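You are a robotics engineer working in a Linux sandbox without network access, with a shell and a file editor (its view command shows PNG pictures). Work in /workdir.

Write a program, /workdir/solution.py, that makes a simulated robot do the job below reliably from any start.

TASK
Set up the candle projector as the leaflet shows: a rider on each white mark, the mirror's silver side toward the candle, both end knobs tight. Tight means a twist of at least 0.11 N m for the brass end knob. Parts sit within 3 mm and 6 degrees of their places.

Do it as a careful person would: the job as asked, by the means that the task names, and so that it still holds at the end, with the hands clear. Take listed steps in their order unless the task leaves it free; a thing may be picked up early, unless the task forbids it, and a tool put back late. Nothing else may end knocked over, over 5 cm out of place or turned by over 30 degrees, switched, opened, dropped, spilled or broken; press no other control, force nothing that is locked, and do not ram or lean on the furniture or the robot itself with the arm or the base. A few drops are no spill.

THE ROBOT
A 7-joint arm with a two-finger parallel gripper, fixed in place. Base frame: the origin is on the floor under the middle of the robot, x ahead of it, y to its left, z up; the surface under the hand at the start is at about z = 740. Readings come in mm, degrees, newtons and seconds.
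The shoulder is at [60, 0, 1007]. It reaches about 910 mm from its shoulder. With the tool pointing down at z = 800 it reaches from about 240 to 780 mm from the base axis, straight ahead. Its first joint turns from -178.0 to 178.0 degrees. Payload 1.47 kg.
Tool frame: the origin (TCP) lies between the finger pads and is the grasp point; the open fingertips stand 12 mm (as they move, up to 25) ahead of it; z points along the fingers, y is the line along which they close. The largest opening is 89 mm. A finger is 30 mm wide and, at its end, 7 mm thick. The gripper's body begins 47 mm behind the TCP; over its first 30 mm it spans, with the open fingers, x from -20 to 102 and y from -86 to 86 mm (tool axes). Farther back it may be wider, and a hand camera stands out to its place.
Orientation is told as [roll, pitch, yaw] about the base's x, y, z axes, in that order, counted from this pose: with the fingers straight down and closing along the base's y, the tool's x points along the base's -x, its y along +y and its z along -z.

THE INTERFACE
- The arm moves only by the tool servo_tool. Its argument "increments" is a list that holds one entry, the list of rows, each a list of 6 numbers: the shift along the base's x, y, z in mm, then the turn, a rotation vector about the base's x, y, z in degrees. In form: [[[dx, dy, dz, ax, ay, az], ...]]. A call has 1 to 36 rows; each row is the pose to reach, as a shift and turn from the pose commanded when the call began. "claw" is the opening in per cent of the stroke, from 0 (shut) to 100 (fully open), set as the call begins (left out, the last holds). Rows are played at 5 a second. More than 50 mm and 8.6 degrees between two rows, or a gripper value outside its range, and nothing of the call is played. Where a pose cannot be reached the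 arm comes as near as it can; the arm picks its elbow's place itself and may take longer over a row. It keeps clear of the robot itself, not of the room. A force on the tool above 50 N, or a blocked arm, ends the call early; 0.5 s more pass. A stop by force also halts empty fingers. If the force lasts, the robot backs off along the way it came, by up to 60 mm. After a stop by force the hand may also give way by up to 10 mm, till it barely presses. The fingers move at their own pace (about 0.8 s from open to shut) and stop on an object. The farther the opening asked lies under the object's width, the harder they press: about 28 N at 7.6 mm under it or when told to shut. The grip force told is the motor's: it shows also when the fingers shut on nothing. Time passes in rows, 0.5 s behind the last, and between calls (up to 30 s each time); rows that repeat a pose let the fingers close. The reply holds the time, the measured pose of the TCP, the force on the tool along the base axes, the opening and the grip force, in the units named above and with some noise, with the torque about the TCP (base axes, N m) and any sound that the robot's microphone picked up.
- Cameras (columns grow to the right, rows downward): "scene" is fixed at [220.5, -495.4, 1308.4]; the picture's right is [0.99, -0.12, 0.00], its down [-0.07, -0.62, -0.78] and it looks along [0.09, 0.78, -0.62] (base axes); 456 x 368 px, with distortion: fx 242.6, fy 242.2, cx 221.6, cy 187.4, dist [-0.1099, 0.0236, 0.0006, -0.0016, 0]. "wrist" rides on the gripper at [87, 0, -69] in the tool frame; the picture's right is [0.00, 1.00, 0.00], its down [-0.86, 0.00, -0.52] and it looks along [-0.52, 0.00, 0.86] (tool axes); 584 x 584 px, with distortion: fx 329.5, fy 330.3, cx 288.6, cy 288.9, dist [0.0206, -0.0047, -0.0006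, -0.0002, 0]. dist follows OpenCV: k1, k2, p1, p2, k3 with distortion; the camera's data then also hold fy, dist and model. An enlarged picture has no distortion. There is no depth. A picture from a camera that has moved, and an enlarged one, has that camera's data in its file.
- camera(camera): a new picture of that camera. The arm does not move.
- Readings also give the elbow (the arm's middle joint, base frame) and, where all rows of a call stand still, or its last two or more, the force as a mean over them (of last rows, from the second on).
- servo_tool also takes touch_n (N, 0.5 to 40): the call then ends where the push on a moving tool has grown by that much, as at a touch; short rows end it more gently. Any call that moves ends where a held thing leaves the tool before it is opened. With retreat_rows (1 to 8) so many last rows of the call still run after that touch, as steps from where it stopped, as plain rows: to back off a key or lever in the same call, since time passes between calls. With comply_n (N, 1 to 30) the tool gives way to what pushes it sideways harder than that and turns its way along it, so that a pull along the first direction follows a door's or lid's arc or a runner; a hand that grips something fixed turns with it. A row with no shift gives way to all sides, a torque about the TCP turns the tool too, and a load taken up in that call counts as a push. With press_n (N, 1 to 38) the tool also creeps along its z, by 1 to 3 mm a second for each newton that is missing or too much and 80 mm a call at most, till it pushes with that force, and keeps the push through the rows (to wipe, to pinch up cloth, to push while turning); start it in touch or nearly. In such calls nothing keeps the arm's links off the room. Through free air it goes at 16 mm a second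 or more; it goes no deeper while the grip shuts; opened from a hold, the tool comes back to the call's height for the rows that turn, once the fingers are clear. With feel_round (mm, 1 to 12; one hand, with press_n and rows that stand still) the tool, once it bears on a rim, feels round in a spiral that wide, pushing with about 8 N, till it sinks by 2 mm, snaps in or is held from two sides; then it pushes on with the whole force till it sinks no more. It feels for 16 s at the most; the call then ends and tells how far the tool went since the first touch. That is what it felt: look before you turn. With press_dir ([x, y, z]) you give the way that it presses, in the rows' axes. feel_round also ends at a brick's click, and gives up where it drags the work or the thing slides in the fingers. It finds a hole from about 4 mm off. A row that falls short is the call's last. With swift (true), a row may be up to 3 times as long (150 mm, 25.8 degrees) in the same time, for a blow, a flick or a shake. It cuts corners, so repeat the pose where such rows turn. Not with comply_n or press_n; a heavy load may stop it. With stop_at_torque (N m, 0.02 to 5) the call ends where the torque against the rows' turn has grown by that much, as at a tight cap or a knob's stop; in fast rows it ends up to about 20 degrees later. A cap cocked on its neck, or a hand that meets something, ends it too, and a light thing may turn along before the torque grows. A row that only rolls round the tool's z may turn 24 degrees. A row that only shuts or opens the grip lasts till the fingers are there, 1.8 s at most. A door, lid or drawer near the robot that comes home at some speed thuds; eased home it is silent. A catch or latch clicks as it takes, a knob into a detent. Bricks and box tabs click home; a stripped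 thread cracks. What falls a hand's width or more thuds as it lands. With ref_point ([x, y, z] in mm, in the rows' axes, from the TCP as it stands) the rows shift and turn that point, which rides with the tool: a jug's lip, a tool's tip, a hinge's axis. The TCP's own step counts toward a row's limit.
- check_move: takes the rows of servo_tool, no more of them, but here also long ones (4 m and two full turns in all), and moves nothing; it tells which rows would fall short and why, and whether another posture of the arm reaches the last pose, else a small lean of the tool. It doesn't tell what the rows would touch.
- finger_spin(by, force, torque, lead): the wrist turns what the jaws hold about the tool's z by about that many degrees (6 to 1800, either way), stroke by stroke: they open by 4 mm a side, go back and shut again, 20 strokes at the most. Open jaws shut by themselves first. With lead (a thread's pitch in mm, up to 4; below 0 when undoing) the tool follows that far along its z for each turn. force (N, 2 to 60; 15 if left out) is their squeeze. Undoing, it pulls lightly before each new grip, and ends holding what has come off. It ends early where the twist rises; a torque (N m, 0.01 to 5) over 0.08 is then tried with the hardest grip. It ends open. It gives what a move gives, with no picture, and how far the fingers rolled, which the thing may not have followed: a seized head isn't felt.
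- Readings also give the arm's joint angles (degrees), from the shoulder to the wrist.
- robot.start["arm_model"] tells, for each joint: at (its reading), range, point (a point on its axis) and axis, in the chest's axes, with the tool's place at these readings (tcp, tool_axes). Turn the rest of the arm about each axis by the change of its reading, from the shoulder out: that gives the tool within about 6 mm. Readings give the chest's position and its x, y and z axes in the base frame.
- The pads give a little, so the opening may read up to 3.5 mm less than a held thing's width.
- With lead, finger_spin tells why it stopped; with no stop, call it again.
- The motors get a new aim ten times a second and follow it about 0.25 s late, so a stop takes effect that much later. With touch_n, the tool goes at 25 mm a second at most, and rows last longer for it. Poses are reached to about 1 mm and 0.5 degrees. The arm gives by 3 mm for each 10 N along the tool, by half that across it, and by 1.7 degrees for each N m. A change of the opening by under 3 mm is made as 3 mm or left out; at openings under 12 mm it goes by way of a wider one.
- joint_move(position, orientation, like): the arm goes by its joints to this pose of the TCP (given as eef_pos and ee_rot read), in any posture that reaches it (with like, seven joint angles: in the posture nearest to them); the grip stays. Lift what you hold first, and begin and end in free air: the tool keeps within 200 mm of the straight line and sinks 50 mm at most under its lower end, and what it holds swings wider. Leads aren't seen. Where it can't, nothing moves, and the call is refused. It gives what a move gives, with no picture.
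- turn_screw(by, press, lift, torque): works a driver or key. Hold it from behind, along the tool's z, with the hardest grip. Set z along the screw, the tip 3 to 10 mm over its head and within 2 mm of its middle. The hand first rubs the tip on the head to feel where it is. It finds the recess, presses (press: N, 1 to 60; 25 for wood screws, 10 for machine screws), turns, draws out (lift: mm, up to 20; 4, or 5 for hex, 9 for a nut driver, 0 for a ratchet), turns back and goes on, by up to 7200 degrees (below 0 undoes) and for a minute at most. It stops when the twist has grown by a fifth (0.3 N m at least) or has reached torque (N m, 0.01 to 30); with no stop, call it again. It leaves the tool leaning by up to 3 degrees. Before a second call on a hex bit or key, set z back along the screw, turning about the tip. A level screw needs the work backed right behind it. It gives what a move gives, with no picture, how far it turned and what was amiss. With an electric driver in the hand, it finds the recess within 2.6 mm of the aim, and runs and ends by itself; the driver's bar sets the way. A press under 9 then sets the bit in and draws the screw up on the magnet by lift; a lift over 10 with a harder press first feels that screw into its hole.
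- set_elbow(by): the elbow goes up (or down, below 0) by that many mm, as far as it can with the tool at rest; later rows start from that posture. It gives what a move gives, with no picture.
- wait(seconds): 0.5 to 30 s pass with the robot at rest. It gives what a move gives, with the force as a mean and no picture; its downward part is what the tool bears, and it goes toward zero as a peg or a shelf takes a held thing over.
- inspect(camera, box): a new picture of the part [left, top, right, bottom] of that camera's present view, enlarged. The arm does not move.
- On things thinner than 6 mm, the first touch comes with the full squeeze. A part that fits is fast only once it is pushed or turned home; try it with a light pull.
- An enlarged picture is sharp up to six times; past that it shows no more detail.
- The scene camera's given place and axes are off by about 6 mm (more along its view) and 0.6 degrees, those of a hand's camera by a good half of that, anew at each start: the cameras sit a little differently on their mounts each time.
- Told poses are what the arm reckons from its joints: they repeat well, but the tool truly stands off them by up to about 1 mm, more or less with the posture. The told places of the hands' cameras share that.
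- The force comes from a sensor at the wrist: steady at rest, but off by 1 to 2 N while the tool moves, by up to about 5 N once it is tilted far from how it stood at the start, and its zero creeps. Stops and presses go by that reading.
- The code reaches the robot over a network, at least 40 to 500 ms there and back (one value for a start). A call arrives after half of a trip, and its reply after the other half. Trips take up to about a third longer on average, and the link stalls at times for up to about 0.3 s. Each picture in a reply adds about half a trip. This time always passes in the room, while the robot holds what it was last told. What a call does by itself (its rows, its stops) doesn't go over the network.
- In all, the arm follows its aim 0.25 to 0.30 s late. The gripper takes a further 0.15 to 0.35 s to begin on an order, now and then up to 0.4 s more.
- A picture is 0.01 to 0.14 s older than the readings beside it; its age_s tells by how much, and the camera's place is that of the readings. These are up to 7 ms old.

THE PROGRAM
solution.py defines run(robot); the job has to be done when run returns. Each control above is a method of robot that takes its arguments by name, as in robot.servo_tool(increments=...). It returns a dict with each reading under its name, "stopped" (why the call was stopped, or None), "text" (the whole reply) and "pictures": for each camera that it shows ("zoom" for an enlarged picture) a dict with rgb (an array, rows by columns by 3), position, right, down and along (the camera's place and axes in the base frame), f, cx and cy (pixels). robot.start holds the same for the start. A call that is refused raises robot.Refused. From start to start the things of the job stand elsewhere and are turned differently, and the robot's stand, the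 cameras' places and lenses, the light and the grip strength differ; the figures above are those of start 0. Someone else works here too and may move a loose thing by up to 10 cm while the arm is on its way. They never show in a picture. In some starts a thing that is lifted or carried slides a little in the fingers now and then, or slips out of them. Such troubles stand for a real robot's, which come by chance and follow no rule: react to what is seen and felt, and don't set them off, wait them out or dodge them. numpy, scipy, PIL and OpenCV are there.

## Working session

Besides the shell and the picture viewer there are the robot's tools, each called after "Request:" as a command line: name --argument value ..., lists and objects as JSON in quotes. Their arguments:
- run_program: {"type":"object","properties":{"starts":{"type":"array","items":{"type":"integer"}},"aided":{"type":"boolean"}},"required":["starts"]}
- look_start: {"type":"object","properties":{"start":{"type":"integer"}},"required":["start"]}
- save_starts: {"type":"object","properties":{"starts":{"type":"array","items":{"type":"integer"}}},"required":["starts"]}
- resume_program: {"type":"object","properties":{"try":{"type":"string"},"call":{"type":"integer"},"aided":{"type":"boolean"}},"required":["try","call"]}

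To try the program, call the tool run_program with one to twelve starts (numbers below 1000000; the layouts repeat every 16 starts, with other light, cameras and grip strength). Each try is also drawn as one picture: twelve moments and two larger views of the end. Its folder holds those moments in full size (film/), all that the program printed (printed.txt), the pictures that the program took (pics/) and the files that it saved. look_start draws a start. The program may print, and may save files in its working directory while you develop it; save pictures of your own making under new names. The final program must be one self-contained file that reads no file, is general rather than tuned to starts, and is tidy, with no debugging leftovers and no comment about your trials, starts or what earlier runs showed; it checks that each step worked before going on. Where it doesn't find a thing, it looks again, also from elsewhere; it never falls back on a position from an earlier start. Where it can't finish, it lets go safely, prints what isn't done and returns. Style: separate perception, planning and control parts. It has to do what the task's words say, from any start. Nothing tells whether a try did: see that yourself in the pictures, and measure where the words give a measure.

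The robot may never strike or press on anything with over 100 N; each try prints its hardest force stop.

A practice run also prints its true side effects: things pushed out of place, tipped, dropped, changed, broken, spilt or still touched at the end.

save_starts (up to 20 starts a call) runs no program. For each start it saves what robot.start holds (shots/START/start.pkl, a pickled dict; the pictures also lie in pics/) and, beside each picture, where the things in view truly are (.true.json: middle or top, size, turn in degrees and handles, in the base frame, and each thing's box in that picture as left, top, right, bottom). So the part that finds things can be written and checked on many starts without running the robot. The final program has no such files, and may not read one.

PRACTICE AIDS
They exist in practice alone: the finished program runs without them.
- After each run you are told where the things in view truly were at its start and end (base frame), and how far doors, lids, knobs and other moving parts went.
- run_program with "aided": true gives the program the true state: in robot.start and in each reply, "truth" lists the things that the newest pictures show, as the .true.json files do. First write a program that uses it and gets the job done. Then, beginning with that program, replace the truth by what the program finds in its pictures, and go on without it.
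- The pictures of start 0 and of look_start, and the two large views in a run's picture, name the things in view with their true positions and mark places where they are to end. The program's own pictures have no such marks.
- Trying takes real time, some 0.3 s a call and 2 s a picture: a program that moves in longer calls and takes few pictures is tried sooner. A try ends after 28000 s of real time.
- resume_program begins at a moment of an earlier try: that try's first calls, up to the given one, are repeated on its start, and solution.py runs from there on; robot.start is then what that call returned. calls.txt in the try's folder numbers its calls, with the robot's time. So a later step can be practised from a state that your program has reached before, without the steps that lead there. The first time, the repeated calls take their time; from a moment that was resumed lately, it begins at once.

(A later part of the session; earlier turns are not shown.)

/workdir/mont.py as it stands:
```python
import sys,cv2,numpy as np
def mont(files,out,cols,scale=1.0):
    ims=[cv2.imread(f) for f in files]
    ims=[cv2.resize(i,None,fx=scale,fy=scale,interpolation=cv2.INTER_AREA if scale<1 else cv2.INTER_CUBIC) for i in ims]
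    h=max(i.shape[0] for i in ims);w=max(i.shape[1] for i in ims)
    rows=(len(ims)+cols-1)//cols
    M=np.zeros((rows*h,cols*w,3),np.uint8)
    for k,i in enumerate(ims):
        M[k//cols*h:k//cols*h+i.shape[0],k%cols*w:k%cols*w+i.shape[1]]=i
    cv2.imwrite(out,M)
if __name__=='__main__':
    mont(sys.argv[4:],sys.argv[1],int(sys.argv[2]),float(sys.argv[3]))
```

View /workdir/runs/021_start2/film.png

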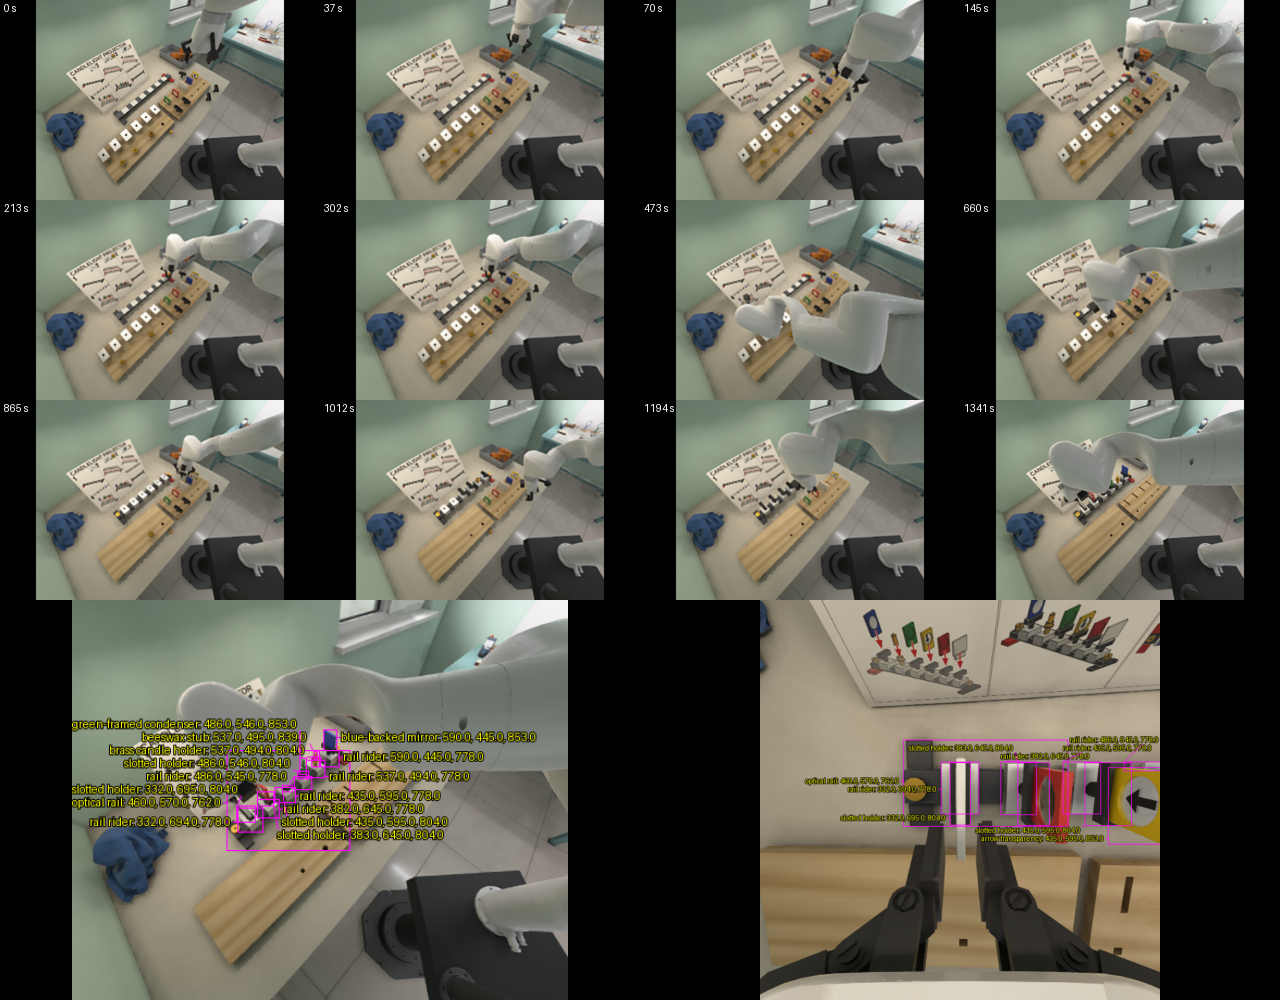

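```bash
cd /workdir; sed -n '/== the mirror/,/placed the mirror/p' runs/021_start2/log.txt | cut -c1-200; ls runs/021_start2 | head -20; ls runs/021_start2/pics | wc -l; du -sh runs; df -h /workdir | tail -1; ls runs/00[3-6]*/pics | head -60
```

```text
[562 1085s] == the mirror
[562 1085s] plan [558.35 266.49 780.44] tilt 19.92 w 50 
[568 1096s]    fit mirror 1.00 [-0.42 -0.48 -0.06  0.29  0.19 -0.12] 
[574 1105s]    fit mirror 0.99 [-0.36  0.08 -3.74 -0.02  0.61  0.02] 
[574 1105s] TROUBLE the mirror cannot be set in as it is held
[577 1111s]    fit mirror 1.00 [ 0.2   0.01 -0.47 -0.01 -0.09  0.05] 
[581 1118s] == the mirror
[581 1118s] plan [227.97 550.28 797.71] tilt 20.0 w 50 
[586 1122s]    fit mirror 1.00 [-0.02  0.38 -0.2  -0.01 -0.07  0.04] 
[592 1132s]    fit mirror 1.00 [ 0.15  0.08  0.04 -0.01  0.31 -0.06] 
[595 1138s]    fit mirror 0.94 [ 0.03  0.   -0.2  -0.04 -0.13  0.05] 
[595 1138s]    fit slotted holder 0.96 [ 0.06 -0.25  0.04 -0.03 -0.04 -0.02] 
[598 1141s]    fit mirror 0.95 [-0.04  0.01  0.07 -0.03 -0.01 -0.02] 
[598 1141s]    fit slotted holder 0.86 [-0.01  0.18 -0.02  0.07  0.07  0.11] 
[600 1146s] insert the mirror (0, 0) 4 -0.08 [-0.37 -0.24  0.   -0.06  0.14  0.1 ] [-0.3  0.1  0.2]
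[604 1150s]    fit mirror 0.99 [ 0.18  0.45 -0.1   0.15  0.12 -0.16] 
[604 1150s] placed the mirror 0.99 [-0.18  0.45 -0.1 ] [ 0.03  0.19 -0.16]
arm.txt
calls.txt
film
film.png
fits.pkl
log.txt
pics
printed.txt
scene102.pkl
scene168.pkl
scene191.pkl
scene258.pkl
scene281.pkl
scene305.pkl
scene329.pkl
scene334.pkl
scene370.pkl
scene393.pkl
scene417.pkl
scene441.pkl
262
1.1G	runs
/dev/vda        252G  3.0G   79G   4% /
runs/003_start0/pics:
000_scene.json
000_scene.png
000_wrist.json
000_wrist.png
002_wrist.json
002_wrist.png
004_wrist.json
004_wrist.png
006_wrist.json
006_wrist.png
007_zoom.json
007_zoom.png

runs/004_start0/pics:
000_scene.json
000_scene.png
000_wrist.json
000_wrist.png
002_wrist.json
002_wrist.png
003_zoom.json
003_zoom.png
004_zoom.json
004_zoom.png
005_zoom.json
005_zoom.png
006_zoom.json
006_zoom.png
007_zoom.json
007_zoom.png
008_zoom.json
008_zoom.png

runs/005_start0/pics:
000_scene.json
000_scene.png
000_wrist.json
000_wrist.png
005_wrist.json
005_wrist.png
006_zoom.json
006_zoom.png
013_zoom.json
013_zoom.png
019_zoom.json
019_zoom.png
025_zoom.json
025_zoom.png
031_zoom.json
031_zoom.png
037_zoom.json
037_zoom.png
043_zoom.json
043_zoom.png
049_zoom.json
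049_zoom.png
055_zoom.json
055_zoom.png
061_zoom.json
```

```bash
cd /workdir; python3 mont.py tmp/m.png 4 0.6 runs/004_start0/pics/002_wrist.png runs/004_start0/pics/00[3-8]_zoom.png runs/003_start0/pics/007_zoom.png
```

```text
(no output)
```

View /workdir/tmp/m.png

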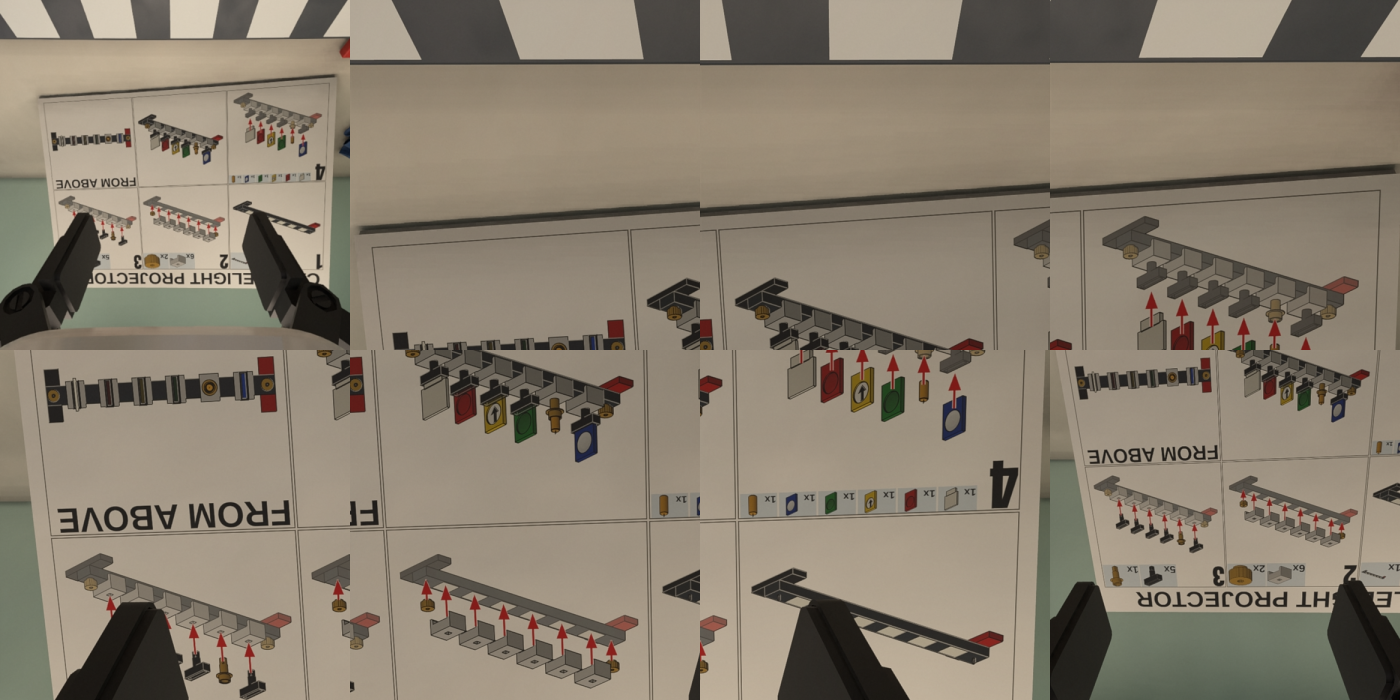

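Request:
run_program --starts '[1,3,4,5,6,7,8,9]'

```text
start 1: the program ran to its end; ended at 1331 s after 679 calls; force stops 0; side effects: none; picture: runs/022_start1/film.png
truly, at the start (base frame, mm): optical rail middle [609.0, 248.0, 762.0], turned -90.0 degrees; rail rider middle [494.0, 652.0, 780.0], turned -91.0 degrees; rail rider middle [493.0, 582.0, 780.0], turned -91.0 degrees; rail rider middle [492.0, 512.0, 780.0], turned -91.0 degrees; rail rider middle [491.0, 442.0, 780.0], turned -91.0 degrees; rail rider middle [490.0, 372.0, 780.0], turned -91.0 degrees; rail rider middle [489.0, 302.0, 780.0], turned -91.0 degrees; brass candle holder middle [404.0, 418.0, 774.0], turned -91.0 degrees; beeswax stub middle [343.0, 251.0, 761.0], turned 75.0 degrees; slotted holder middle [397.0, 183.0, 774.0], turned -90.0 degrees; blue-backed mirror middle [483.0, -57.0, 781.0], turned -90.0 degrees; slotted holder middle [397.0, 103.0, 774.0], turned -90.0 degrees; green-framed condenser middle [483.0, 183.0, 781.0], turned -90.0 degrees; slotted holder middle [311.0, 57.0, 766.0], turned 34.0 degrees; arrow transparency middle [483.0, -137.0, 781.0], turned -90.0 degrees; slotted holder middle [340.0, -154.0, 766.0], turned -49.0 degrees
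truly, at the end (base frame, mm): optical rail middle [609.0, 248.0, 762.0], turned -90.0 degrees; rail rider middle [609.0, 67.0, 778.0], turned 90.0 degrees; rail rider middle [609.0, 140.0, 778.0], turned 90.0 degrees; rail rider middle [610.0, 212.0, 778.0], turned -90.0 degrees; rail rider middle [610.0, 428.0, 778.0], turned 90.0 degrees; rail rider middle [609.0, 356.0, 778.0], turned -91.0 degrees; slotted holder middle [610.0, 428.0, 804.0], turned 89.0 degrees; green-framed condenser middle [610.0, 284.0, 853.0], turned 90.0 degrees; arrow transparency middle [610.0, 211.0, 853.0], turned -90.0 degrees; slotted holder middle [610.0, 67.0, 804.0], turned 90.0 degrees; red-framed objective middle [610.0, 140.0, 853.0], turned 90.0 degrees; slotted holder middle [610.0, 140.0, 804.0], turned 90.0 degrees; white target middle [610.0, 67.0, 857.0], turned -90.0 degrees; brass end knob middle [609.0, 19.0, 783.0], turned 169.0 degrees; plate rack middle [440.0, 23.0, 752.0], turned -90.0 degrees; candle projector leaflet middle [810.0, 207.0, 873.0], turned -93.0 degrees
not done: [] failures 1

start 3: the program ran to its end; ended at 1356 s after 663 calls; force stops 0; side effects: none; picture: runs/022_start3/film.png
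truly, at the start (base frame, mm): optical rail middle [361.0, 571.0, 762.0], turned -45.0 degrees; rail rider middle [-9.0, 769.0, 780.0], turned -44.0 degrees; rail rider middle [41.0, 720.0, 780.0], turned -44.0 degrees; rail rider middle [91.0, 671.0, 780.0], turned -44.0 degrees; rail rider middle [141.0, 622.0, 780.0], turned -44.0 degrees; rail rider middle [191.0, 573.0, 780.0], turned -44.0 degrees; rail rider middle [241.0, 524.0, 780.0], turned -44.0 degrees; brass candle holder middle [98.0, 542.0, 774.0], turned -44.0 degrees; beeswax stub middle [188.0, 401.0, 761.0], turned -149.0 degrees; slotted holder middle [218.0, 342.0, 766.0], turned -15.0 degrees; blue-backed mirror middle [488.0, 266.0, 781.0], turned -45.0 degrees; slotted holder middle [314.0, 318.0, 774.0], turned -45.0 degrees; green-framed condenser middle [318.0, 436.0, 781.0], turned -45.0 degrees; slotted holder middle [382.0, 132.0, 766.0], turned -64.0 degrees; arrow transparency middle [544.0, 209.0, 781.0], turned -45.0 degrees; slotted holder middle [284.0, 218.0, 766.0], turned -43.0 degrees
truly, at the end (base frame, mm): optical rail middle [361.0, 570.0, 762.0], turned -45.0 degrees; rail rider middle [489.0, 443.0, 778.0], turned 135.0 degrees; rail rider middle [438.0, 494.0, 778.0], turned 135.0 degrees; rail rider middle [387.0, 545.0, 778.0], turned -45.0 degrees; rail rider middle [234.0, 698.0, 778.0], turned 135.0 degrees; rail rider middle [285.0, 647.0, 778.0], turned -44.0 degrees; rail rider middle [336.0, 596.0, 778.0], turned 135.0 degrees; brass candle holder middle [285.0, 648.0, 804.0], turned -133.0 degrees; beeswax stub middle [285.0, 648.0, 839.0], turned -28.0 degrees; slotted holder middle [234.0, 698.0, 804.0], turned -45.0 degrees; blue-backed mirror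 middle [234.0, 699.0, 853.0], turned 135.0 degrees; slotted holder middle [336.0, 596.0, 804.0], turned 135.0 degrees; green-framed condenser middle [336.0, 596.0, 853.0], turned 135.0 degrees; slotted holder middle [489.0, 444.0, 804.0], turned 136.0 degrees; arrow transparency middle [387.0, 545.0, 853.0], turned 135.0 degrees; slotted holder middle [387.0, 545.0, 804.0], turned -45.0 degrees
not done: [] failures 0

start 4: the program ran to its end; ended at 1243 s after 657 calls; force stops 0; side effects: none; picture: runs/022_start4/film.png
truly, at the start (base frame, mm): optical rail middle [629.0, 12.0, 762.0], turned -91.0 degrees; rail rider middle [481.0, 448.0, 780.0], turned -90.0 degrees; rail rider middle [481.0, 378.0, 780.0], turned -90.0 degrees; rail rider middle [481.0, 308.0, 780.0], turned -90.0 degrees; rail rider middle [481.0, 238.0, 780.0], turned -90.0 degrees; rail rider middle [481.0, 168.0, 780.0], turned -90.0 degrees; rail rider middle [481.0, 98.0, 780.0], turned -90.0 degrees; brass candle holder middle [394.0, 213.0, 774.0], turned -90.0 degrees; beeswax stub middle [344.0, 144.0, 761.0], turned -75.0 degrees; slotted holder middle [330.0, -2.0, 766.0], turned 57.0 degrees; blue-backed mirror middle [483.0, -257.0, 781.0], turned -90.0 degrees; slotted holder middle [397.0, -97.0, 774.0], turned -90.0 degrees; green-framed condenser middle [483.0, -17.0, 781.0], turned -90.0 degrees; slotted holder middle [302.0, -194.0, 766.0], turned 85.0 degrees; arrow transparency middle [483.0, -337.0, 781.0], turned -90.0 degrees; slotted holder middle [346.0, -273.0, 766.0], turned 88.0 degrees
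truly, at the end (base frame, mm): optical rail middle [629.0, 11.0, 762.0], turned -91.0 degrees; rail rider middle [627.0, -169.0, 778.0], turned 89.0 degrees; rail rider middle [628.0, -97.0, 778.0], turned 89.0 degrees; rail rider middle [629.0, -25.0, 778.0], turned -90.0 degrees; rail rider middle [629.0, 48.0, 778.0], turned -91.0 degrees; rail rider middle [632.0, 191.0, 778.0], turned 89.0 degrees; rail rider middle [630.0, 119.0, 778.0], turned 90.0 degrees; brass candle holder middle [630.0, 120.0, 804.0], turned 90.0 degrees; slotted holder middle [632.0, 191.0, 804.0], turned 89.0 degrees; blue-backed mirror middle [633.0, 191.0, 853.0], turned -91.0 degrees; slotted holder middle [629.0, 48.0, 804.0], turned -91.0 degrees; green-framed condenser middle [630.0, 48.0, 853.0], turned 89.0 degrees; slotted holder middle [629.0, -25.0, 804.0], turned -90.0 degrees; arrow transparency middle [630.0, -25.0, 853.0], turned 90.0 degrees; slotted holder middle [628.0, -97.0, 804.0], turned 89.0 degrees; red-framed objective middle [628.0, -97.0, 853.0], turned -91.0 degrees
not done: [] failures 0

start 5: the program ran to its end; ended at 1350 s after 692 calls; force stops 0; side effects: none; picture: runs/022_start5/film.png
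truly, at the start (base frame, mm): optical rail middle [608.0, 121.0, 762.0], turned -92.0 degrees; rail rider middle [473.0, 531.0, 780.0], turned -95.0 degrees; rail rider middle [467.0, 461.0, 780.0], turned -95.0 degrees; rail rider middle [461.0, 391.0, 780.0], turned -95.0 degrees; rail rider middle [455.0, 322.0, 780.0], turned -95.0 degrees; rail rider middle [450.0, 252.0, 780.0], turned -95.0 degrees; rail rider middle [444.0, 182.0, 780.0], turned -95.0 degrees; brass candle holder middle [367.0, 304.0, 774.0], turned -95.0 degrees; beeswax stub middle [359.0, 214.0, 768.0], turned -95.0 degrees; slotted holder middle [332.0, 102.0, 766.0], turned 61.0 degrees; blue-backed mirror middle [483.0, -157.0, 781.0], turned -90.0 degrees; slotted holder middle [397.0, 3.0, 774.0], turned -90.0 degrees; green-framed condenser middle [483.0, 83.0, 781.0], turned -90.0 degrees; slotted holder middle [310.0, -183.0, 766.0], turned 77.0 degrees; arrow transparency middle [483.0, -237.0, 781.0], turned -90.0 degrees; slotted holder middle [307.0, -92.0, 766.0], turned 172.0 degrees
truly, at the end (base frame, mm): optical rail middle [608.0, 121.0, 762.0], turned -92.0 degrees; rail rider middle [602.0, -59.0, 778.0], turned 89.0 degrees; rail rider middle [604.0, 13.0, 778.0], turned 88.0 degrees; rail rider middle [607.0, 85.0, 778.0], turned -92.0 degrees; rail rider middle [614.0, 301.0, 778.0], turned 88.0 degrees; rail rider middle [611.0, 229.0, 778.0], turned 89.0 degrees; rail rider middle [609.0, 157.0, 778.0], turned -92.0 degrees; brass candle holder middle [610.0, 229.0, 804.0], turned 89.0 degrees; beeswax stub middle [610.0, 229.0, 839.0], turned 145.0 degrees; slotted holder middle [614.0, 301.0, 804.0], turned 88.0 degrees; blue-backed mirror middle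 [614.0, 301.0, 853.0], turned 88.0 degrees; slotted holder middle [609.0, 157.0, 804.0], turned 88.0 degrees; green-framed condenser middle [609.0, 156.0, 853.0], turned 88.0 degrees; slotted holder middle [604.0, 13.0, 804.0], turned -92.0 degrees; arrow transparency middle [608.0, 84.0, 853.0], turned -92.0 degrees; slotted holder middle [607.0, 85.0, 804.0], turned -92.0 degrees
not done: [] failures 3

start 6: the program ran to its end; ended at 1412 s after 720 calls; force stops 0; side effects: none; picture: runs/022_start6/film.png
truly, at the start (base frame, mm): optical rail middle [361.0, 571.0, 762.0], turned -45.0 degrees; rail rider middle [-17.0, 754.0, 780.0], turned -43.0 degrees; rail rider middle [34.0, 706.0, 780.0], turned -43.0 degrees; rail rider middle [85.0, 658.0, 780.0], turned -43.0 degrees; rail rider middle [136.0, 610.0, 780.0], turned -43.0 degrees; rail rider middle [187.0, 562.0, 780.0], turned -43.0 degrees; rail rider middle [237.0, 514.0, 780.0], turned -43.0 degrees; brass candle holder middle [94.0, 529.0, 774.0], turned -43.0 degrees; beeswax stub middle [57.0, 458.0, 748.0], turned 120.0 degrees; slotted holder middle [221.0, 318.0, 766.0], turned 46.0 degrees; blue-backed mirror middle [488.0, 266.0, 781.0], turned -45.0 degrees; slotted holder middle [314.0, 318.0, 774.0], turned -45.0 degrees; green-framed condenser middle [318.0, 436.0, 781.0], turned -45.0 degrees; slotted holder middle [324.0, 173.0, 766.0], turned 87.0 degrees; arrow transparency middle [544.0, 209.0, 781.0], turned -45.0 degrees; slotted holder middle [598.0, 307.0, 766.0], turned -61.0 degrees
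truly, at the end (base frame, mm): optical rail middle [362.0, 571.0, 762.0], turned -45.0 degrees; rail rider middle [490.0, 443.0, 778.0], turned 135.0 degrees; rail rider middle [438.0, 494.0, 778.0], turned 135.0 degrees; rail rider middle [387.0, 545.0, 778.0], turned 135.0 degrees; rail rider middle [235.0, 698.0, 778.0], turned 135.0 degrees; rail rider middle [285.0, 646.0, 778.0], turned -45.0 degrees; rail rider middle [337.0, 596.0, 778.0], turned 135.0 degrees; brass candle holder middle [285.0, 646.0, 804.0], turned 44.0 degrees; beeswax stub middle [285.0, 646.0, 839.0], turned 34.0 degrees; slotted holder middle [235.0, 698.0, 804.0], turned -44.0 degrees; blue-backed mirror middle [235.0, 699.0, 853.0], turned -44.0 degrees; slotted holder middle [337.0, 596.0, 804.0], turned 135.0 degrees; green-framed condenser middle [337.0, 596.0, 853.0], turned 135.0 degrees; slotted holder middle [439.0, 494.0, 804.0], turned 135.0 degrees; arrow transparency middle [387.0, 546.0, 853.0], turned -45.0 degrees; slotted holder middle [387.0, 546.0, 804.0], turned -45.0 degrees
not done: [] failures 2

start 7: the program ran to its end; ended at 1302 s after 667 calls; force stops 0; side effects: none; picture: runs/022_start7/film.png
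truly, at the start (base frame, mm): optical rail middle [598.0, 153.0, 762.0], turned -90.0 degrees; rail rider middle [481.0, 548.0, 780.0], turned -90.0 degrees; rail rider middle [481.0, 478.0, 780.0], turned -90.0 degrees; rail rider middle [481.0, 408.0, 780.0], turned -90.0 degrees; rail rider middle [481.0, 338.0, 780.0], turned -90.0 degrees; rail rider middle [481.0, 268.0, 780.0], turned -90.0 degrees; rail rider middle [481.0, 198.0, 780.0], turned -90.0 degrees; brass candle holder middle [394.0, 313.0, 774.0], turned -90.0 degrees; beeswax stub middle [387.0, 146.0, 761.0], turned -117.0 degrees; slotted holder middle [347.0, 64.0, 766.0], turned -33.0 degrees; blue-backed mirror middle [483.0, -157.0, 781.0], turned -90.0 degrees; slotted holder middle [343.0, 3.0, 766.0], turned 114.0 degrees; green-framed condenser middle [483.0, 83.0, 781.0], turned -90.0 degrees; slotted holder middle [322.0, -77.0, 766.0], turned -170.0 degrees; arrow transparency middle [483.0, -237.0, 781.0], turned -90.0 degrees; slotted holder middle [578.0, -209.0, 766.0], turned -73.0 degrees
truly, at the end (base frame, mm): optical rail middle [597.0, 152.0, 762.0], turned -90.0 degrees; rail rider middle [597.0, -28.0, 778.0], turned -90.0 degrees; rail rider middle [597.0, 44.0, 778.0], turned -90.0 degrees; rail rider middle [597.0, 117.0, 778.0], turned 90.0 degrees; rail rider middle [599.0, 332.0, 778.0], turned -90.0 degrees; rail rider middle [598.0, 261.0, 778.0], turned -90.0 degrees; slotted holder middle [598.0, 188.0, 804.0], turned -90.0 degrees; green-framed condenser middle [599.0, 187.0, 853.0], turned 90.0 degrees; slotted holder middle [597.0, 44.0, 804.0], turned -91.0 degrees; red-framed objective middle [597.0, 45.0, 853.0], turned 89.0 degrees; slotted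 holder middle [597.0, -28.0, 804.0], turned -90.0 degrees; white target middle [597.0, -29.0, 857.0], turned -90.0 degrees; brass end knob middle [596.0, -77.0, 783.0], turned -127.0 degrees; plate rack middle [440.0, -77.0, 752.0], turned -90.0 degrees; candle projector leaflet middle [815.0, 263.0, 873.0], turned -100.0 degrees; rag tub middle [749.0, -349.0, 775.0], turned -90.0 degrees
not done: [] failures 0

start 8: the program ran to its end; ended at 1524 s after 858 calls; force stops 0; side effects: none; picture: runs/022_start8/film.png
truly, at the start (base frame, mm): optical rail middle [609.0, 148.0, 762.0], turned -90.0 degrees; rail rider middle [481.0, 548.0, 780.0], turned -90.0 degrees; rail rider middle [481.0, 478.0, 780.0], turned -90.0 degrees; rail rider middle [481.0, 408.0, 780.0], turned -90.0 degrees; rail rider middle [481.0, 338.0, 780.0], turned -90.0 degrees; rail rider middle [481.0, 268.0, 780.0], turned -90.0 degrees; rail rider middle [481.0, 198.0, 780.0], turned -90.0 degrees; brass candle holder middle [394.0, 313.0, 774.0], turned -90.0 degrees; beeswax stub middle [343.0, 170.0, 761.0], turned -1.0 degrees; slotted holder middle [431.0, 88.0, 774.0], turned -102.0 degrees; blue-backed mirror middle [465.0, -165.0, 781.0], turned -102.0 degrees; slotted holder middle [415.0, 10.0, 774.0], turned -102.0 degrees; green-framed condenser middle [515.0, 70.0, 781.0], turned -102.0 degrees; slotted holder middle [287.0, -168.0, 749.0], turned 159.0 degrees; arrow transparency middle [449.0, -243.0, 781.0], turned -102.0 degrees; slotted holder middle [310.0, -35.0, 749.0], turned 160.0 degrees
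truly, at the end (base frame, mm): optical rail middle [609.0, 148.0, 762.0], turned -90.0 degrees; rail rider middle [609.0, -33.0, 778.0], turned -90.0 degrees; rail rider middle [609.0, 40.0, 778.0], turned -90.0 degrees; rail rider middle [609.0, 111.0, 778.0], turned -90.0 degrees; rail rider middle [608.0, 328.0, 778.0], turned -90.0 degrees; rail rider middle [609.0, 255.0, 778.0], turned 89.0 degrees; rail rider middle [609.0, 184.0, 778.0], turned -90.0 degrees; brass candle holder middle [609.0, 255.0, 804.0], turned 177.0 degrees; slotted holder middle [609.0, 111.0, 804.0], turned -90.0 degrees; blue-backed mirror middle [609.0, 328.0, 853.0], turned 90.0 degrees; slotted holder middle [610.0, 40.0, 804.0], turned -90.0 degrees; green-framed condenser middle [608.0, 184.0, 853.0], turned 90.0 degrees; slotted holder middle [608.0, 183.0, 804.0], turned 90.0 degrees; arrow transparency middle [609.0, 111.0, 853.0], turned 90.0 degrees; slotted holder middle [609.0, 328.0, 804.0], turned 90.0 degrees; red-framed objective middle [610.0, 40.0, 853.0], turned 90.0 degrees
not done: [] failures 4

start 9: the program ran to its end; ended at 1337 s after 679 calls; force stops 0; side effects: none; picture: runs/022_start9/film.png
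truly, at the start (base frame, mm): optical rail middle [609.0, 248.0, 762.0], turned -90.0 degrees; rail rider middle [481.0, 648.0, 780.0], turned -90.0 degrees; rail rider middle [481.0, 578.0, 780.0], turned -90.0 degrees; rail rider middle [481.0, 508.0, 780.0], turned -90.0 degrees; rail rider middle [481.0, 438.0, 780.0], turned -90.0 degrees; rail rider middle [481.0, 368.0, 780.0], turned -90.0 degrees; rail rider middle [481.0, 298.0, 780.0], turned -90.0 degrees; brass candle holder middle [394.0, 413.0, 774.0], turned -90.0 degrees; beeswax stub middle [335.0, 370.0, 761.0], turned 73.0 degrees; slotted holder middle [397.0, 183.0, 774.0], turned -90.0 degrees; blue-backed mirror middle [483.0, -57.0, 781.0], turned -90.0 degrees; slotted holder middle [397.0, 103.0, 774.0], turned -90.0 degrees; green-framed condenser middle [483.0, 183.0, 781.0], turned -90.0 degrees; slotted holder middle [314.0, -47.0, 766.0], turned -2.0 degrees; arrow transparency middle [483.0, -137.0, 781.0], turned -90.0 degrees; slotted holder middle [562.0, -115.0, 766.0], turned -10.0 degrees
truly, at the end (base frame, mm): optical rail middle [609.0, 248.0, 762.0], turned -90.0 degrees; rail rider middle [609.0, 68.0, 778.0], turned 90.0 degrees; rail rider middle [610.0, 140.0, 778.0], turned 90.0 degrees; rail rider middle [610.0, 212.0, 778.0], turned -90.0 degrees; rail rider middle [610.0, 428.0, 778.0], turned 90.0 degrees; rail rider middle [609.0, 357.0, 778.0], turned 90.0 degrees; rail rider middle [610.0, 284.0, 778.0], turned 90.0 degrees; slotted holder middle [609.0, 428.0, 804.0], turned 90.0 degrees; blue-backed mirror middle [610.0, 428.0, 853.0], turned 90.0 degrees; green-framed condenser middle [611.0, 285.0, 853.0], turned -90.0 degrees; slotted holder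 middle [610.0, 140.0, 804.0], turned 90.0 degrees; arrow transparency middle [611.0, 213.0, 853.0], turned -90.0 degrees; red-framed objective middle [611.0, 140.0, 853.0], turned 90.0 degrees; slotted holder middle [610.0, 68.0, 804.0], turned 91.0 degrees; white target middle [610.0, 68.0, 857.0], turned 91.0 degrees; brass end knob middle [609.0, 19.0, 783.0], turned 60.0 degrees
not done: [] failures 0
```

```bash
cd /workdir; for s in 1 3 4 5 6 7 8 9; do echo "--- $s"; grep -E "TROUBLE|seek|tight|survey|stopover" runs/022_start$s/log.txt | grep -v "fit\|==" | cut -c1-170; done
```

```text
--- 1
[67 81s] survey [] [609.7  247.95 739.97   0.02  -0.01 -90.03]
[149 364s] tight 2155.75 [-0.13  0.15  0.14  0.18]
[232 614s] tight 2147.72 [-0.06  0.2 ]
[361 812s] TROUBLE the rider is not where it was
[374 829s] seek rider [494.56 652.86 779.9 ] [472.15 557.98 763.93  -0.03  -0.02  65.15]
--- 3
[67 83s] survey [] [361.41 570.64 740.18   0.04   0.02 -45.01]
[146 361s] tight 2161.66 [-0.24  0.14  0.15  0.35]
[235 628s] tight 2149.62 [-0.16  0.15  0.18]
--- 4
[68 77s] survey [] [629.37  11.77 740.27   0.07   0.03 -90.93]
[148 344s] tight 2151.55 [-0.13  0.15  0.18]
[230 586s] tight 2151.86 [-0.12  0.12  0.17]
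--- 5
[68 84s] survey [] [607.64 121.79 740.47   0.09   0.04 -91.68]
[145 353s] tight 2150.35 [-0.1   0.15  0.19]
[229 600s] tight 2160.45 [-0.14  0.12  0.16  0.15  0.19]
[284 689s] TROUBLE the rider is not where it was
[297 705s] seek rider [443.95 182.37 780.28] [404.43 255.85 764.71   0.18  -0.03  75.93]
[470 982s] TROUBLE the fingers met something near the slotted holder
[523 1072s] TROUBLE the fingers met something near the slotted holder
--- 6
[67 81s] survey [] [361.47 570.27 739.91   0.02   0.02 -45.05]
[148 363s] tight 2144.55 [-0.13  0.2 ]
[233 617s] tight 2151.74 [-0.16  0.17  0.17  0.18]
[271 681s] TROUBLE the rider slipped out of the fingers
[283 701s] seek rider [186.26 562.31 809.19] [186.29 560.9  763.51   0.    -0.   136.33]
[441 957s] TROUBLE the candle holder slipped out of the fingers
[454 974s] seek candle holder [ 93.97 529.73 802.54] [ 94.51 529.65 747.72   0.02  -0.01  70.  ]
--- 7
[68 83s] survey [] [597.76 151.37 739.9    0.01  -0.05 -90.42]
[147 359s] tight 2154.75 [-0.14  0.12  0.15  0.19]
[231 614s] tight 2148.92 [-0.14  0.15  0.17]
--- 8
[68 84s] survey [] [609.13 147.65 740.07   0.06  -0.06 -90.08]
[146 358s] tight 2150.92 [-0.12  0.16  0.19]
[231 607s] tight 2154.85 [-0.14  0.16  0.16  0.19]
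[374 815s] plan [310.02 -35.21 748.37] tilt 10.06 w 58 stopover
[393 846s] TROUBLE the part has to be taken anew
[440 920s] TROUBLE the candle holder on mark 2 does not sit right
[534 1018s] TROUBLE the candle holder does not go in
[604 1100s] plan [ 287.54 -167.9   748.17] tilt 9.97 w 58 stopover
[622 1131s] TROUBLE the part has to be taken anew
--- 9
[67 81s] survey [] [608.96 247.96 740.32   0.06   0.04 -90.  ]
[144 351s] tight 2147.02 [-0.13  0.19]
[231 615s] tight 2161.37 [-0.15  0.14  0.16  0.17  0.17  0.3 ]
```

```bash
cd /workdir; for s in 1 3 4 5 6 7 8 9; do grep -E "placed the mirror" runs/022_start$s/log.txt | cut -c1-100; done; cat runs/022_start*/log.txt | grep " insert " | awk '{print}' | grep -v "(0, 0) 4 -\?[01]\." | cut -c1-170; cat runs/022_start*/log.txt | grep -c settle
```

```text
[553 1130s] placed the mirror 1.0 [-0.04 -0.11 -0.47] [-0.05  0.   -0.05]
[540 1134s] placed the mirror 0.99 [ 0.   -0.5  -0.39] [0.02 0.45 0.13]
[538 1060s] placed the mirror 1.0 [-0.59  0.56 -0.18] [ 0.01 -0.01  0.15]
[573 1149s] placed the mirror 0.99 [-0.11 -0.33 -0.25] [ 0.1  -0.17 -0.18]
[595 1193s] placed the mirror 0.99 [-0.11  0.6  -0.31] [-0.01 -0.07 -0.51]
[546 1107s] placed the mirror 1.0 [-0.07  0.31 -0.39] [-0.1  -0.01 -0.09]
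[738 1319s] placed the mirror 1.0 [-0.31  0.   -0.32] [ 0.21 -0.04 -0.37]
[533 1111s] placed the mirror 1.0 [-0.11 -0.2  -0.22] [-0.04  0.06  0.38]
[574 1163s] insert the candle (0, 0) 4 -2.46 [-0.37  0.09  0.    0.04  0.02  0.14] [ 0.  -0.1  0.7]
[560 1180s] insert the candle (0, 0) 4 -2.81 [ 0.03  0.51  0.   -0.17  0.01  0.02] [ 0.   0.5 -0.4]
[556 1090s] insert the candle (0, 0) 4 9.82 [-0.98 -0.16  0.   -0.02  0.25 -0.06] [-0.7  0.1  0.2]
[557 1093s] insert the candle (0, 0) 8 -1.98 [ 0.32  0.84  0.   -0.18 -0.31 -0.1 ] [-0.8  0.1  0.7]
[594 1187s] insert the candle (0, 0) 4 -2.53 [-0.23 -1.24  0.    0.17 -0.16 -0.01] [ 0.  -0.7  0.2]
[566 1140s] insert the candle (0, 0) 4 -2.34 [ 0.07  0.92  0.   -0.15  0.05 -0.12] [-0.4 -0.8  0.6]
[458 944s] insert the candle holder on mark 2 (0, 0) 4 15.49 [-0.62  0.06  0.    0.03 -0.27  0.1 ] [-0.4  0.7  0. ]
[464 950s] insert the candle holder on mark 2 (0, 0) 4 15.72 [ 0.2  -0.17  0.    0.01  0.38 -0.27] [-0.3  0.5  0.2]
[470 956s] insert the candle holder on mark 2 (1, 0) 4 15.56 [-0.11  0.76  0.   -0.34  0.05 -0.13] [0.4 1.  0.6]
[477 963s] insert the candle holder on mark 2 (-1, 0) 4 16.6 [-0.91 -0.71  0.   -0.06 -0.12 -0.15] [-0.4  0.4  0. ]
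[484 969s] insert the candle holder on mark 2 (0, 1) 4 15.66 [-0.73  0.52  0.   -0.43  0.09  0.  ] [0.3 1.1 0.2]
[493 978s] insert the candle holder on mark 2 (0, -1) 4 15.83 [ 0.1  -0.33  0.    0.33 -0.11  0.05] [1.7 0.6 0.6]
[501 986s] insert the candle holder on mark 2 (2, 0) 4 15.24 [ 0.59  1.71  0.    0.21  0.34 -0.11] [ 0.2  0.3 -0.9]
[507 992s] insert the candle holder on mark 2 (-2, 0) 4 17.03 [-1.37 -2.18  0.   -0.34 -0.09  0.14] [0.1 0.6 0.3]
[514 998s] insert the candle holder on mark 2 (1.2, 1.2) 4 16.99 [-0.8   0.8   0.    0.19  0.25  0.17] [0.1 0.6 0.2]
[520 1004s] insert the candle holder on mark 2 (-1.2, -1.2) 4 17.25 [ 0.91 -1.56  0.   -0.37 -0.05 -0.35] [0.1 0.6 0.5]
[526 1010s] insert the candle holder on mark 2 (1.2, -1.2) 4 15.6 [0.51 0.44 0.   0.21 0.28 0.24] [0.3 0.6 0.6]
[533 1017s] insert the candle holder on mark 2 (-1.2, 1.2) 4 17.18 [-1.93 -0.81  0.   -0.11  0.04  0.15] [-0.2  0.8  0.5]
[560 1057s] insert the candle holder on mark 2 (0, 0) 4 16.37 [-0.33  0.97  0.    0.01 -0.1  -0.07] [-0.5  0.2  0.3]
[568 1064s] insert the candle holder on mark 2 (0, 0) 4 16.29 [ 0.2   0.8   0.    0.03 -0.01  0.2 ] [-0.7  0.5 -0.4]
[575 1071s] insert the candle holder on mark 2 (1, 0) 4 16.07 [ 0.25  1.23  0.    0.04 -0.02  0.09] [-0.4  0.6  0.7]
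[581 1076s] insert the candle holder on mark 2 (-1, 0) 4 17.75 [-0.03 -1.11  0.    0.1   0.05  0.17] [0.2 0.8 0.5]
[587 1082s] insert the candle holder on mark 2 (0, 1) 4 16.99 [-1.19  0.19  0.    0.13  0.02  0.02] [-0.8  0.4  0.4]
[594 1088s] insert the candle holder on mark 2 (0, -1) 4 18.0 [ 0.58 -0.13  0.   -0.27  0.14  0.13] [-0.1  1.   0.6]
[600 1095s] insert the candle holder on mark 2 (2, 0) 4 1.8 [ 0.21  2.22  0.    0.08 -0.1  -0.41] [0.1 0.9 1. ]
[710 1270s] insert the slotted holder on mark 6 (0, 0) 4 14.15 [-0.48 -0.55  0.    0.35  0.17 -0.04] [-0.1  0.9 -0.2]
[711 1274s] insert the slotted holder on mark 6 (0, 0) 8 -0.15 [-0.38  0.35  0.   -0.34 -0.13 -0.03] [-0.4  0.7  0.9]
[757 1351s] insert the candle (0, 0) 4 10.36 [-0.63 -0.19  0.    0.12  0.35 -0.22] [-0.4  1.   1. ]
[758 1355s] insert the candle (0, 0) 8 -1.54 [ 0.07  0.41  0.   -0.03 -0.2   0.26] [-0.8  0.7  1.2]
[552 1143s] insert the candle (0, 0) 4 8.76 [ 0.12 -0.61  0.   -0.03  0.24 -0.07] [ 0.  -0.3  1. ]
[553 1145s] insert the candle (0, 0) 8 8.76 [ 0.32 -1.11  0.   -0.03  0.1  -0.16] [ 0.  -0.1  1.1]
[563 1156s] insert the candle (0, 0) 4 8.47 [ 0.2  -0.52  0.   -0.14 -0.3   0.14] [-0.2 -0.4  1. ]
[564 1158s] insert the candle (0, 0) 8 8.57 [ 0.   -1.32  0.   -0.49 -0.08  0.03] [-0.2 -0.1  1.4]
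[573 1167s] insert the candle (1, 0) 4 8.34 [ 0.48 -1.2   0.    0.07  0.06  0.04] [ 0.  -0.3  1.1]
[574 1169s] insert the candle (1, 0) 8 8.34 [ 0.78 -1.    0.   -0.14  0.27  0.03] [ 0.  -0.3  1.3]
[581 1179s] insert the candle (-1, 0) 4 -3.64 [-1.34  0.8   0.   -0.07  0.2   0.03] [-0.4 -0.6  1.1]
152
```

```bash
cd /workdir; f=""; for s in 4 6 5 9; do for n in $(grep "fit mirror" runs/022_start$s/log.txt | sed 's/\[//' | awk '{print $1}' | sed -n '1p;2p;$p'); do f="$f runs/022_start$s/z$(printf %04d $n).jpg"; done; n=$(grep "fit candle " runs/022_start$s/log.txt | grep -v holder| sed 's/\[//' | awk '{print $1}' | sed -n '3p'); f="$f runs/022_start$s/z$(printf %04d $n).jpg"; done; python3 mont.py tmp/m.png 4 0.5 $f; echo $f
```

```text
runs/022_start4/z0520.jpg runs/022_start4/z0526.jpg runs/022_start4/z0538.jpg runs/022_start4/z0551.jpg runs/022_start6/z0574.jpg runs/022_start6/z0582.jpg runs/022_start6/z0595.jpg runs/022_start6/z0611.jpg runs/022_start5/z0553.jpg runs/022_start5/z0559.jpg runs/022_start5/z0573.jpg runs/022_start5/z0587.jpg runs/022_start9/z0514.jpg runs/022_start9/z0520.jpg runs/022_start9/z0533.jpg runs/022_start9/z0547.jpg
```

View /workdir/tmp/m.png

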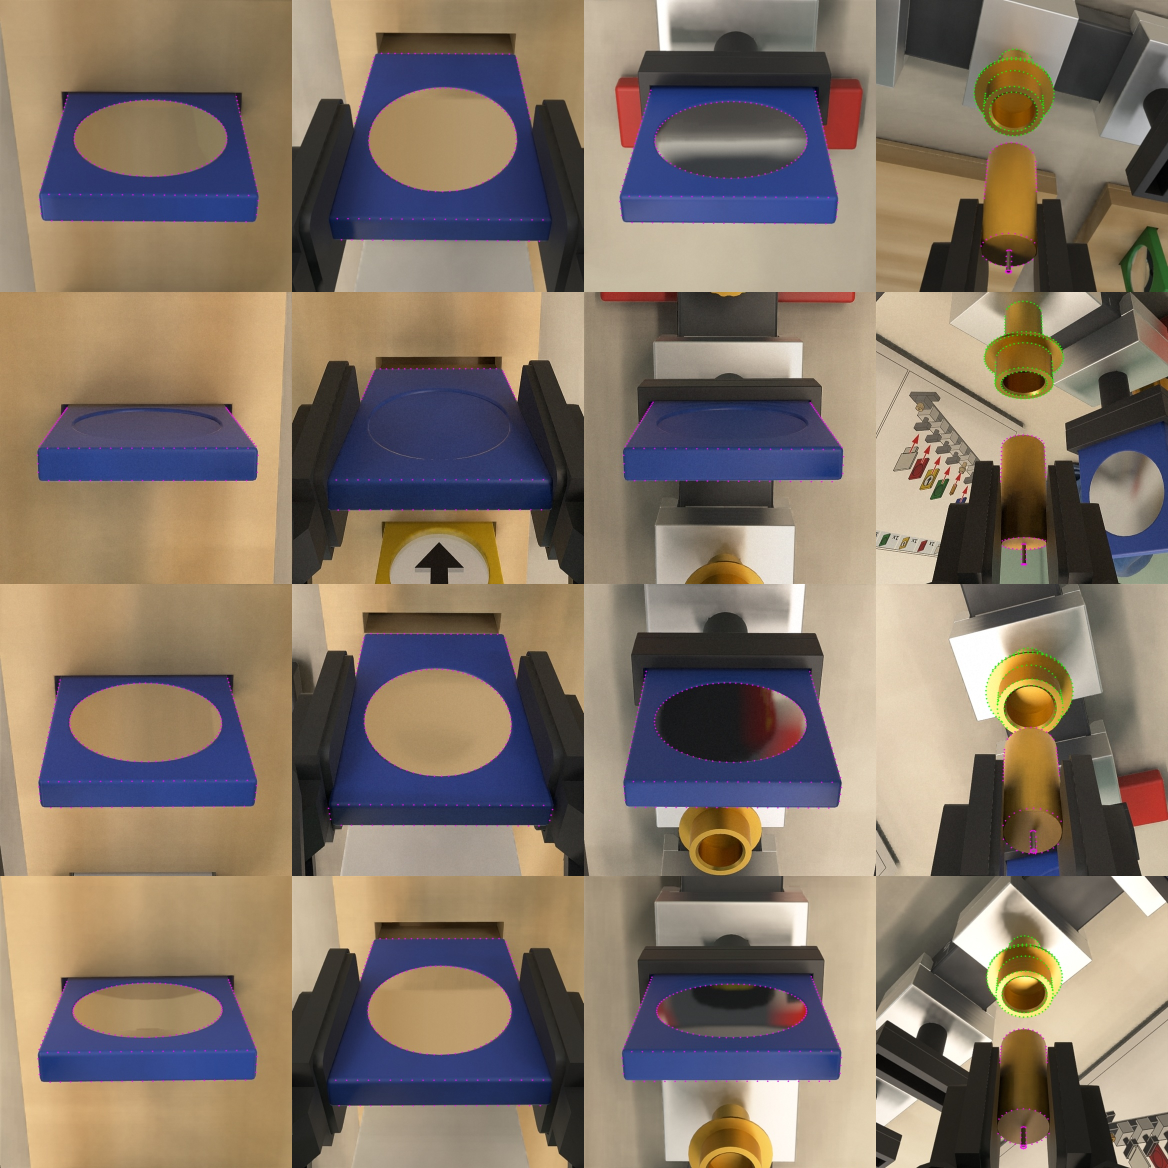

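```bash
cd /workdir; sed -n '/== the candle holder on mark 2/,/placed the slotted holder on mark 3/p' runs/022_start8/log.txt | grep -v settle | cut -c1-150 | awk 'NR<24 || (NR>56 && NR<75) || NR>86' | head -60; f=""; for n in $(grep "fit candle holder" runs/022_start8/log.txt | sed 's/\[//' | awk '{print $1}' | sed -n '1,7p;21,25p'); do f="$f runs/022_start8/z$(printf %04d $n).jpg"; done; echo $f | sed 's/runs.022_start8.//g'; python3 mont.py tmp/m.png 4 0.55 $f
```

```text
[417 884s] == the candle holder on mark 2
[417 884s] plan [394.55 313.13 774.12] tilt 0.04 w 23 
[422 890s]    fit candle holder 0.95 [-0.35  0.1   0.31 -0.07 -0.14  0.  ] 
[428 899s]    fit candle holder 0.88 [-0.54  0.18  1.12 -0.16 -0.33  5.88] x6
[428 899s]    fit candle holder 0.88 [-0.01  0.04  0.06 -0.02 -0.07  2.5 ] 
[431 908s]    fit candle holder 0.85 [ 0.11 -0.01 -0.18 -0.    0.11 -0.  ] 
[431 908s]    fit rider 0.98 [-0.15  0.18  0.02 -0.02 -0.25  0.08] 
[434 910s]    fit candle holder 0.87 [-0.07  0.02  0.05  0.01  0.07  0.  ] 
[434 910s]    fit rider 0.98 [ 0.13  0.15  0.05  0.   -0.16 -0.05] 
[436 916s] insert the candle holder on mark 2 (0, 0) 4 1.19 [-0.65  0.12  0.    0.12 -0.19  0.06] [-0.3  1.   0.4]
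[440 920s]    fit candle holder 0.87 [-0.31 -0.02  0.45  0.01  0.22 10.  ] x7
[440 920s] placed the candle holder on mark 2 0.87 [-0.02  0.31  0.45] [ 0.23 -0.04 10.  ]
[440 920s] TROUBLE the candle holder on mark 2 does not sit right
[440 920s] == the candle holder on mark 2
[440 920s] plan [608.38 255.59 804.45] tilt 0.07 w 23 
[444 926s]    fit candle holder 0.92 [-0.48  0.21  0.25  0.1  -0.11 -0.01] 
[450 935s]    fit candle holder 0.85 [-0.19  0.19  0.66 -0.25 -0.57 -1.16] x6
[450 935s]    fit candle holder 0.88 [-0.08 -0.05  0.06 -0.13  0.01 -2.81] 
[453 938s]    fit candle holder 0.87 [-0.06 -0.01  0.03 -0.03  0.02 -0.01] 
[453 938s]    fit rider 0.91 [-0.83  0.52  0.05 -0.11 -0.07  0.03] 
[456 941s]    fit candle holder 0.89 [ 0.07 -0.02 -0.07 -0.02 -0.02 -0.01] 
[456 941s]    fit rider 0.89 [-0.22 -0.35  0.04 -0.12 -0.05 -0.17] 
[458 944s] insert the candle holder on mark 2 (0, 0) 4 15.49 [-0.62  0.06  0.    0.03 -0.27  0.1 ] [-0.4  0.7  0. ]
[534 1018s] TROUBLE the candle holder does not go in
[537 1024s]    fit candle holder 0.86 [-0.13  0.03 -0.02  0.    0.55 -0.02] 
[542 1032s] == the candle holder on mark 2
[542 1032s] plan [439.32 332.76 789.82] tilt 0.0 w 23 
[546 1036s]    fit candle holder 0.81 [-0.4  -0.33  0.31 -0.01  0.19 -3.05] x7
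[552 1046s]    fit candle holder 0.86 [-0.69  0.3   0.91 -0.23 -0.5  12.32] x6
[552 1046s]    fit candle holder 0.85 [-0.15  0.    0.1   0.15  0.01 -8.82] 
[555 1051s]    fit candle holder 0.87 [-0.19 -0.02  0.19  0.04 -0.01 -0.02] 
[555 1051s]    fit rider 0.94 [-0.24 -0.28 -0.07  0.01  0.05 -0.08] 
[558 1054s]    fit candle holder 0.89 [ 0.05  0.02 -0.04  0.04 -0.07 -0.03] 
[558 1054s]    fit rider 0.87 [-0.06  0.51 -0.1   0.05  0.04  0.12] 
[560 1057s] insert the candle holder on mark 2 (0, 0) 4 16.37 [-0.33  0.97  0.    0.01 -0.1  -0.07] [-0.5  0.2  0.3]
[566 1061s]    fit candle holder 0.88 [ 0.03  0.01 -0.03  0.02  0.05 -0.02] 
[566 1061s]    fit rider 0.87 [ 0.32  0.35 -0.06 -0.04  0.02 -0.25] 
[568 1064s] insert the candle holder on mark 2 (0, 0) 4 16.29 [ 0.2   0.8   0.    0.03 -0.01  0.2 ] [-0.7  0.5 -0.4]
[573 1068s]    fit candle holder 0.90 [-0.05  0.    0.01  0.03  0.13 -0.03] 
[573 1068s]    fit rider 0.85 [ 0.24  0.53 -0.07 -0.03  0.02 -0.13] 
[575 1071s] insert the candle holder on mark 2 (1, 0) 4 16.07 [ 0.25  1.23  0.    0.04 -0.02  0.09] [-0.4  0.6  0.7]
[604 1100s]    fit candle holder 0.92 [-0.05 -1.27  0.56  0.02 -0.05 -0.  ] 
[604 1100s] placed the candle holder on mark 2 0.92 [-1.27  0.03  0.56] [-0.04 -0.02 -0.  ]
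[604 1100s] == the slotted holder on mark 3
[604 1100s] plan [ 287.54 -167.9   748.17] tilt 9.97 w 58 stopover
[609 1108s]    fit slotted holder 0.92 [-0.92 -0.09  0.21  0.18  0.42 -0.04] 
[615 1118s]    fit slotted holder 0.83 [ 0.1   0.36 -0.4  -0.   -1.45 -0.09] 
[618 1124s]    fit slotted holder 0.86 [-0.36  0.03  0.16 -0.02  1.73  0.01] 
[622 1131s] TROUBLE the part has to be taken anew
[622 1131s] == the slotted holder on mark 3
[622 1131s] plan [439.32 332.76 772.82] tilt 30.0 w 58 
[627 1138s]    fit slotted holder 0.95 [ 0.82 -0.29  0.15  0.27  0.22  0.02] 
[633 1148s]    fit slotted holder 0.96 [ 0.1   0.29  0.08 -0.03 -0.48 -0.08] 
[636 1155s]    fit slotted holder 0.95 [-0.09  0.06  0.06 -0.02  0.21 -0.04] 
[636 1155s]    fit rider 0.88 [ 0.09  0.26 -0.02 -0.   -0.    0.24] 
[639 1158s]    fit slotted holder 0.93 [-0.01  0.02  0.03  0.    0.04 -0.02] 
[639 1158s]    fit rider 0.91 [-0.12  0.04 -0.02  0.   -0.    0.07] 
[641 1163s] insert the slotted holder on mark 3 (0, 0) 4 -0.03 [-0.79  0.13  0.   -0.12 -0.19  0.15] [ 1.2 -3.3  1.7]
[645 1167s]    fit slotted holder 0.99 [-0.26 -0.11 -0.29  0.11  0.12 -0.21] 
[645 1167s] placed the slotted holder on mark 3 0.99 [-0.11  0.26 -0.29] [ 0.12 -0.11 -0.21]
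z0422.jpg z0428.jpg z0428.jpg z0431.jpg z0434.jpg z0440.jpg z0444.jpg z0524.jpg z0531.jpg z0537.jpg z0546.jpg z0552.jpg
```

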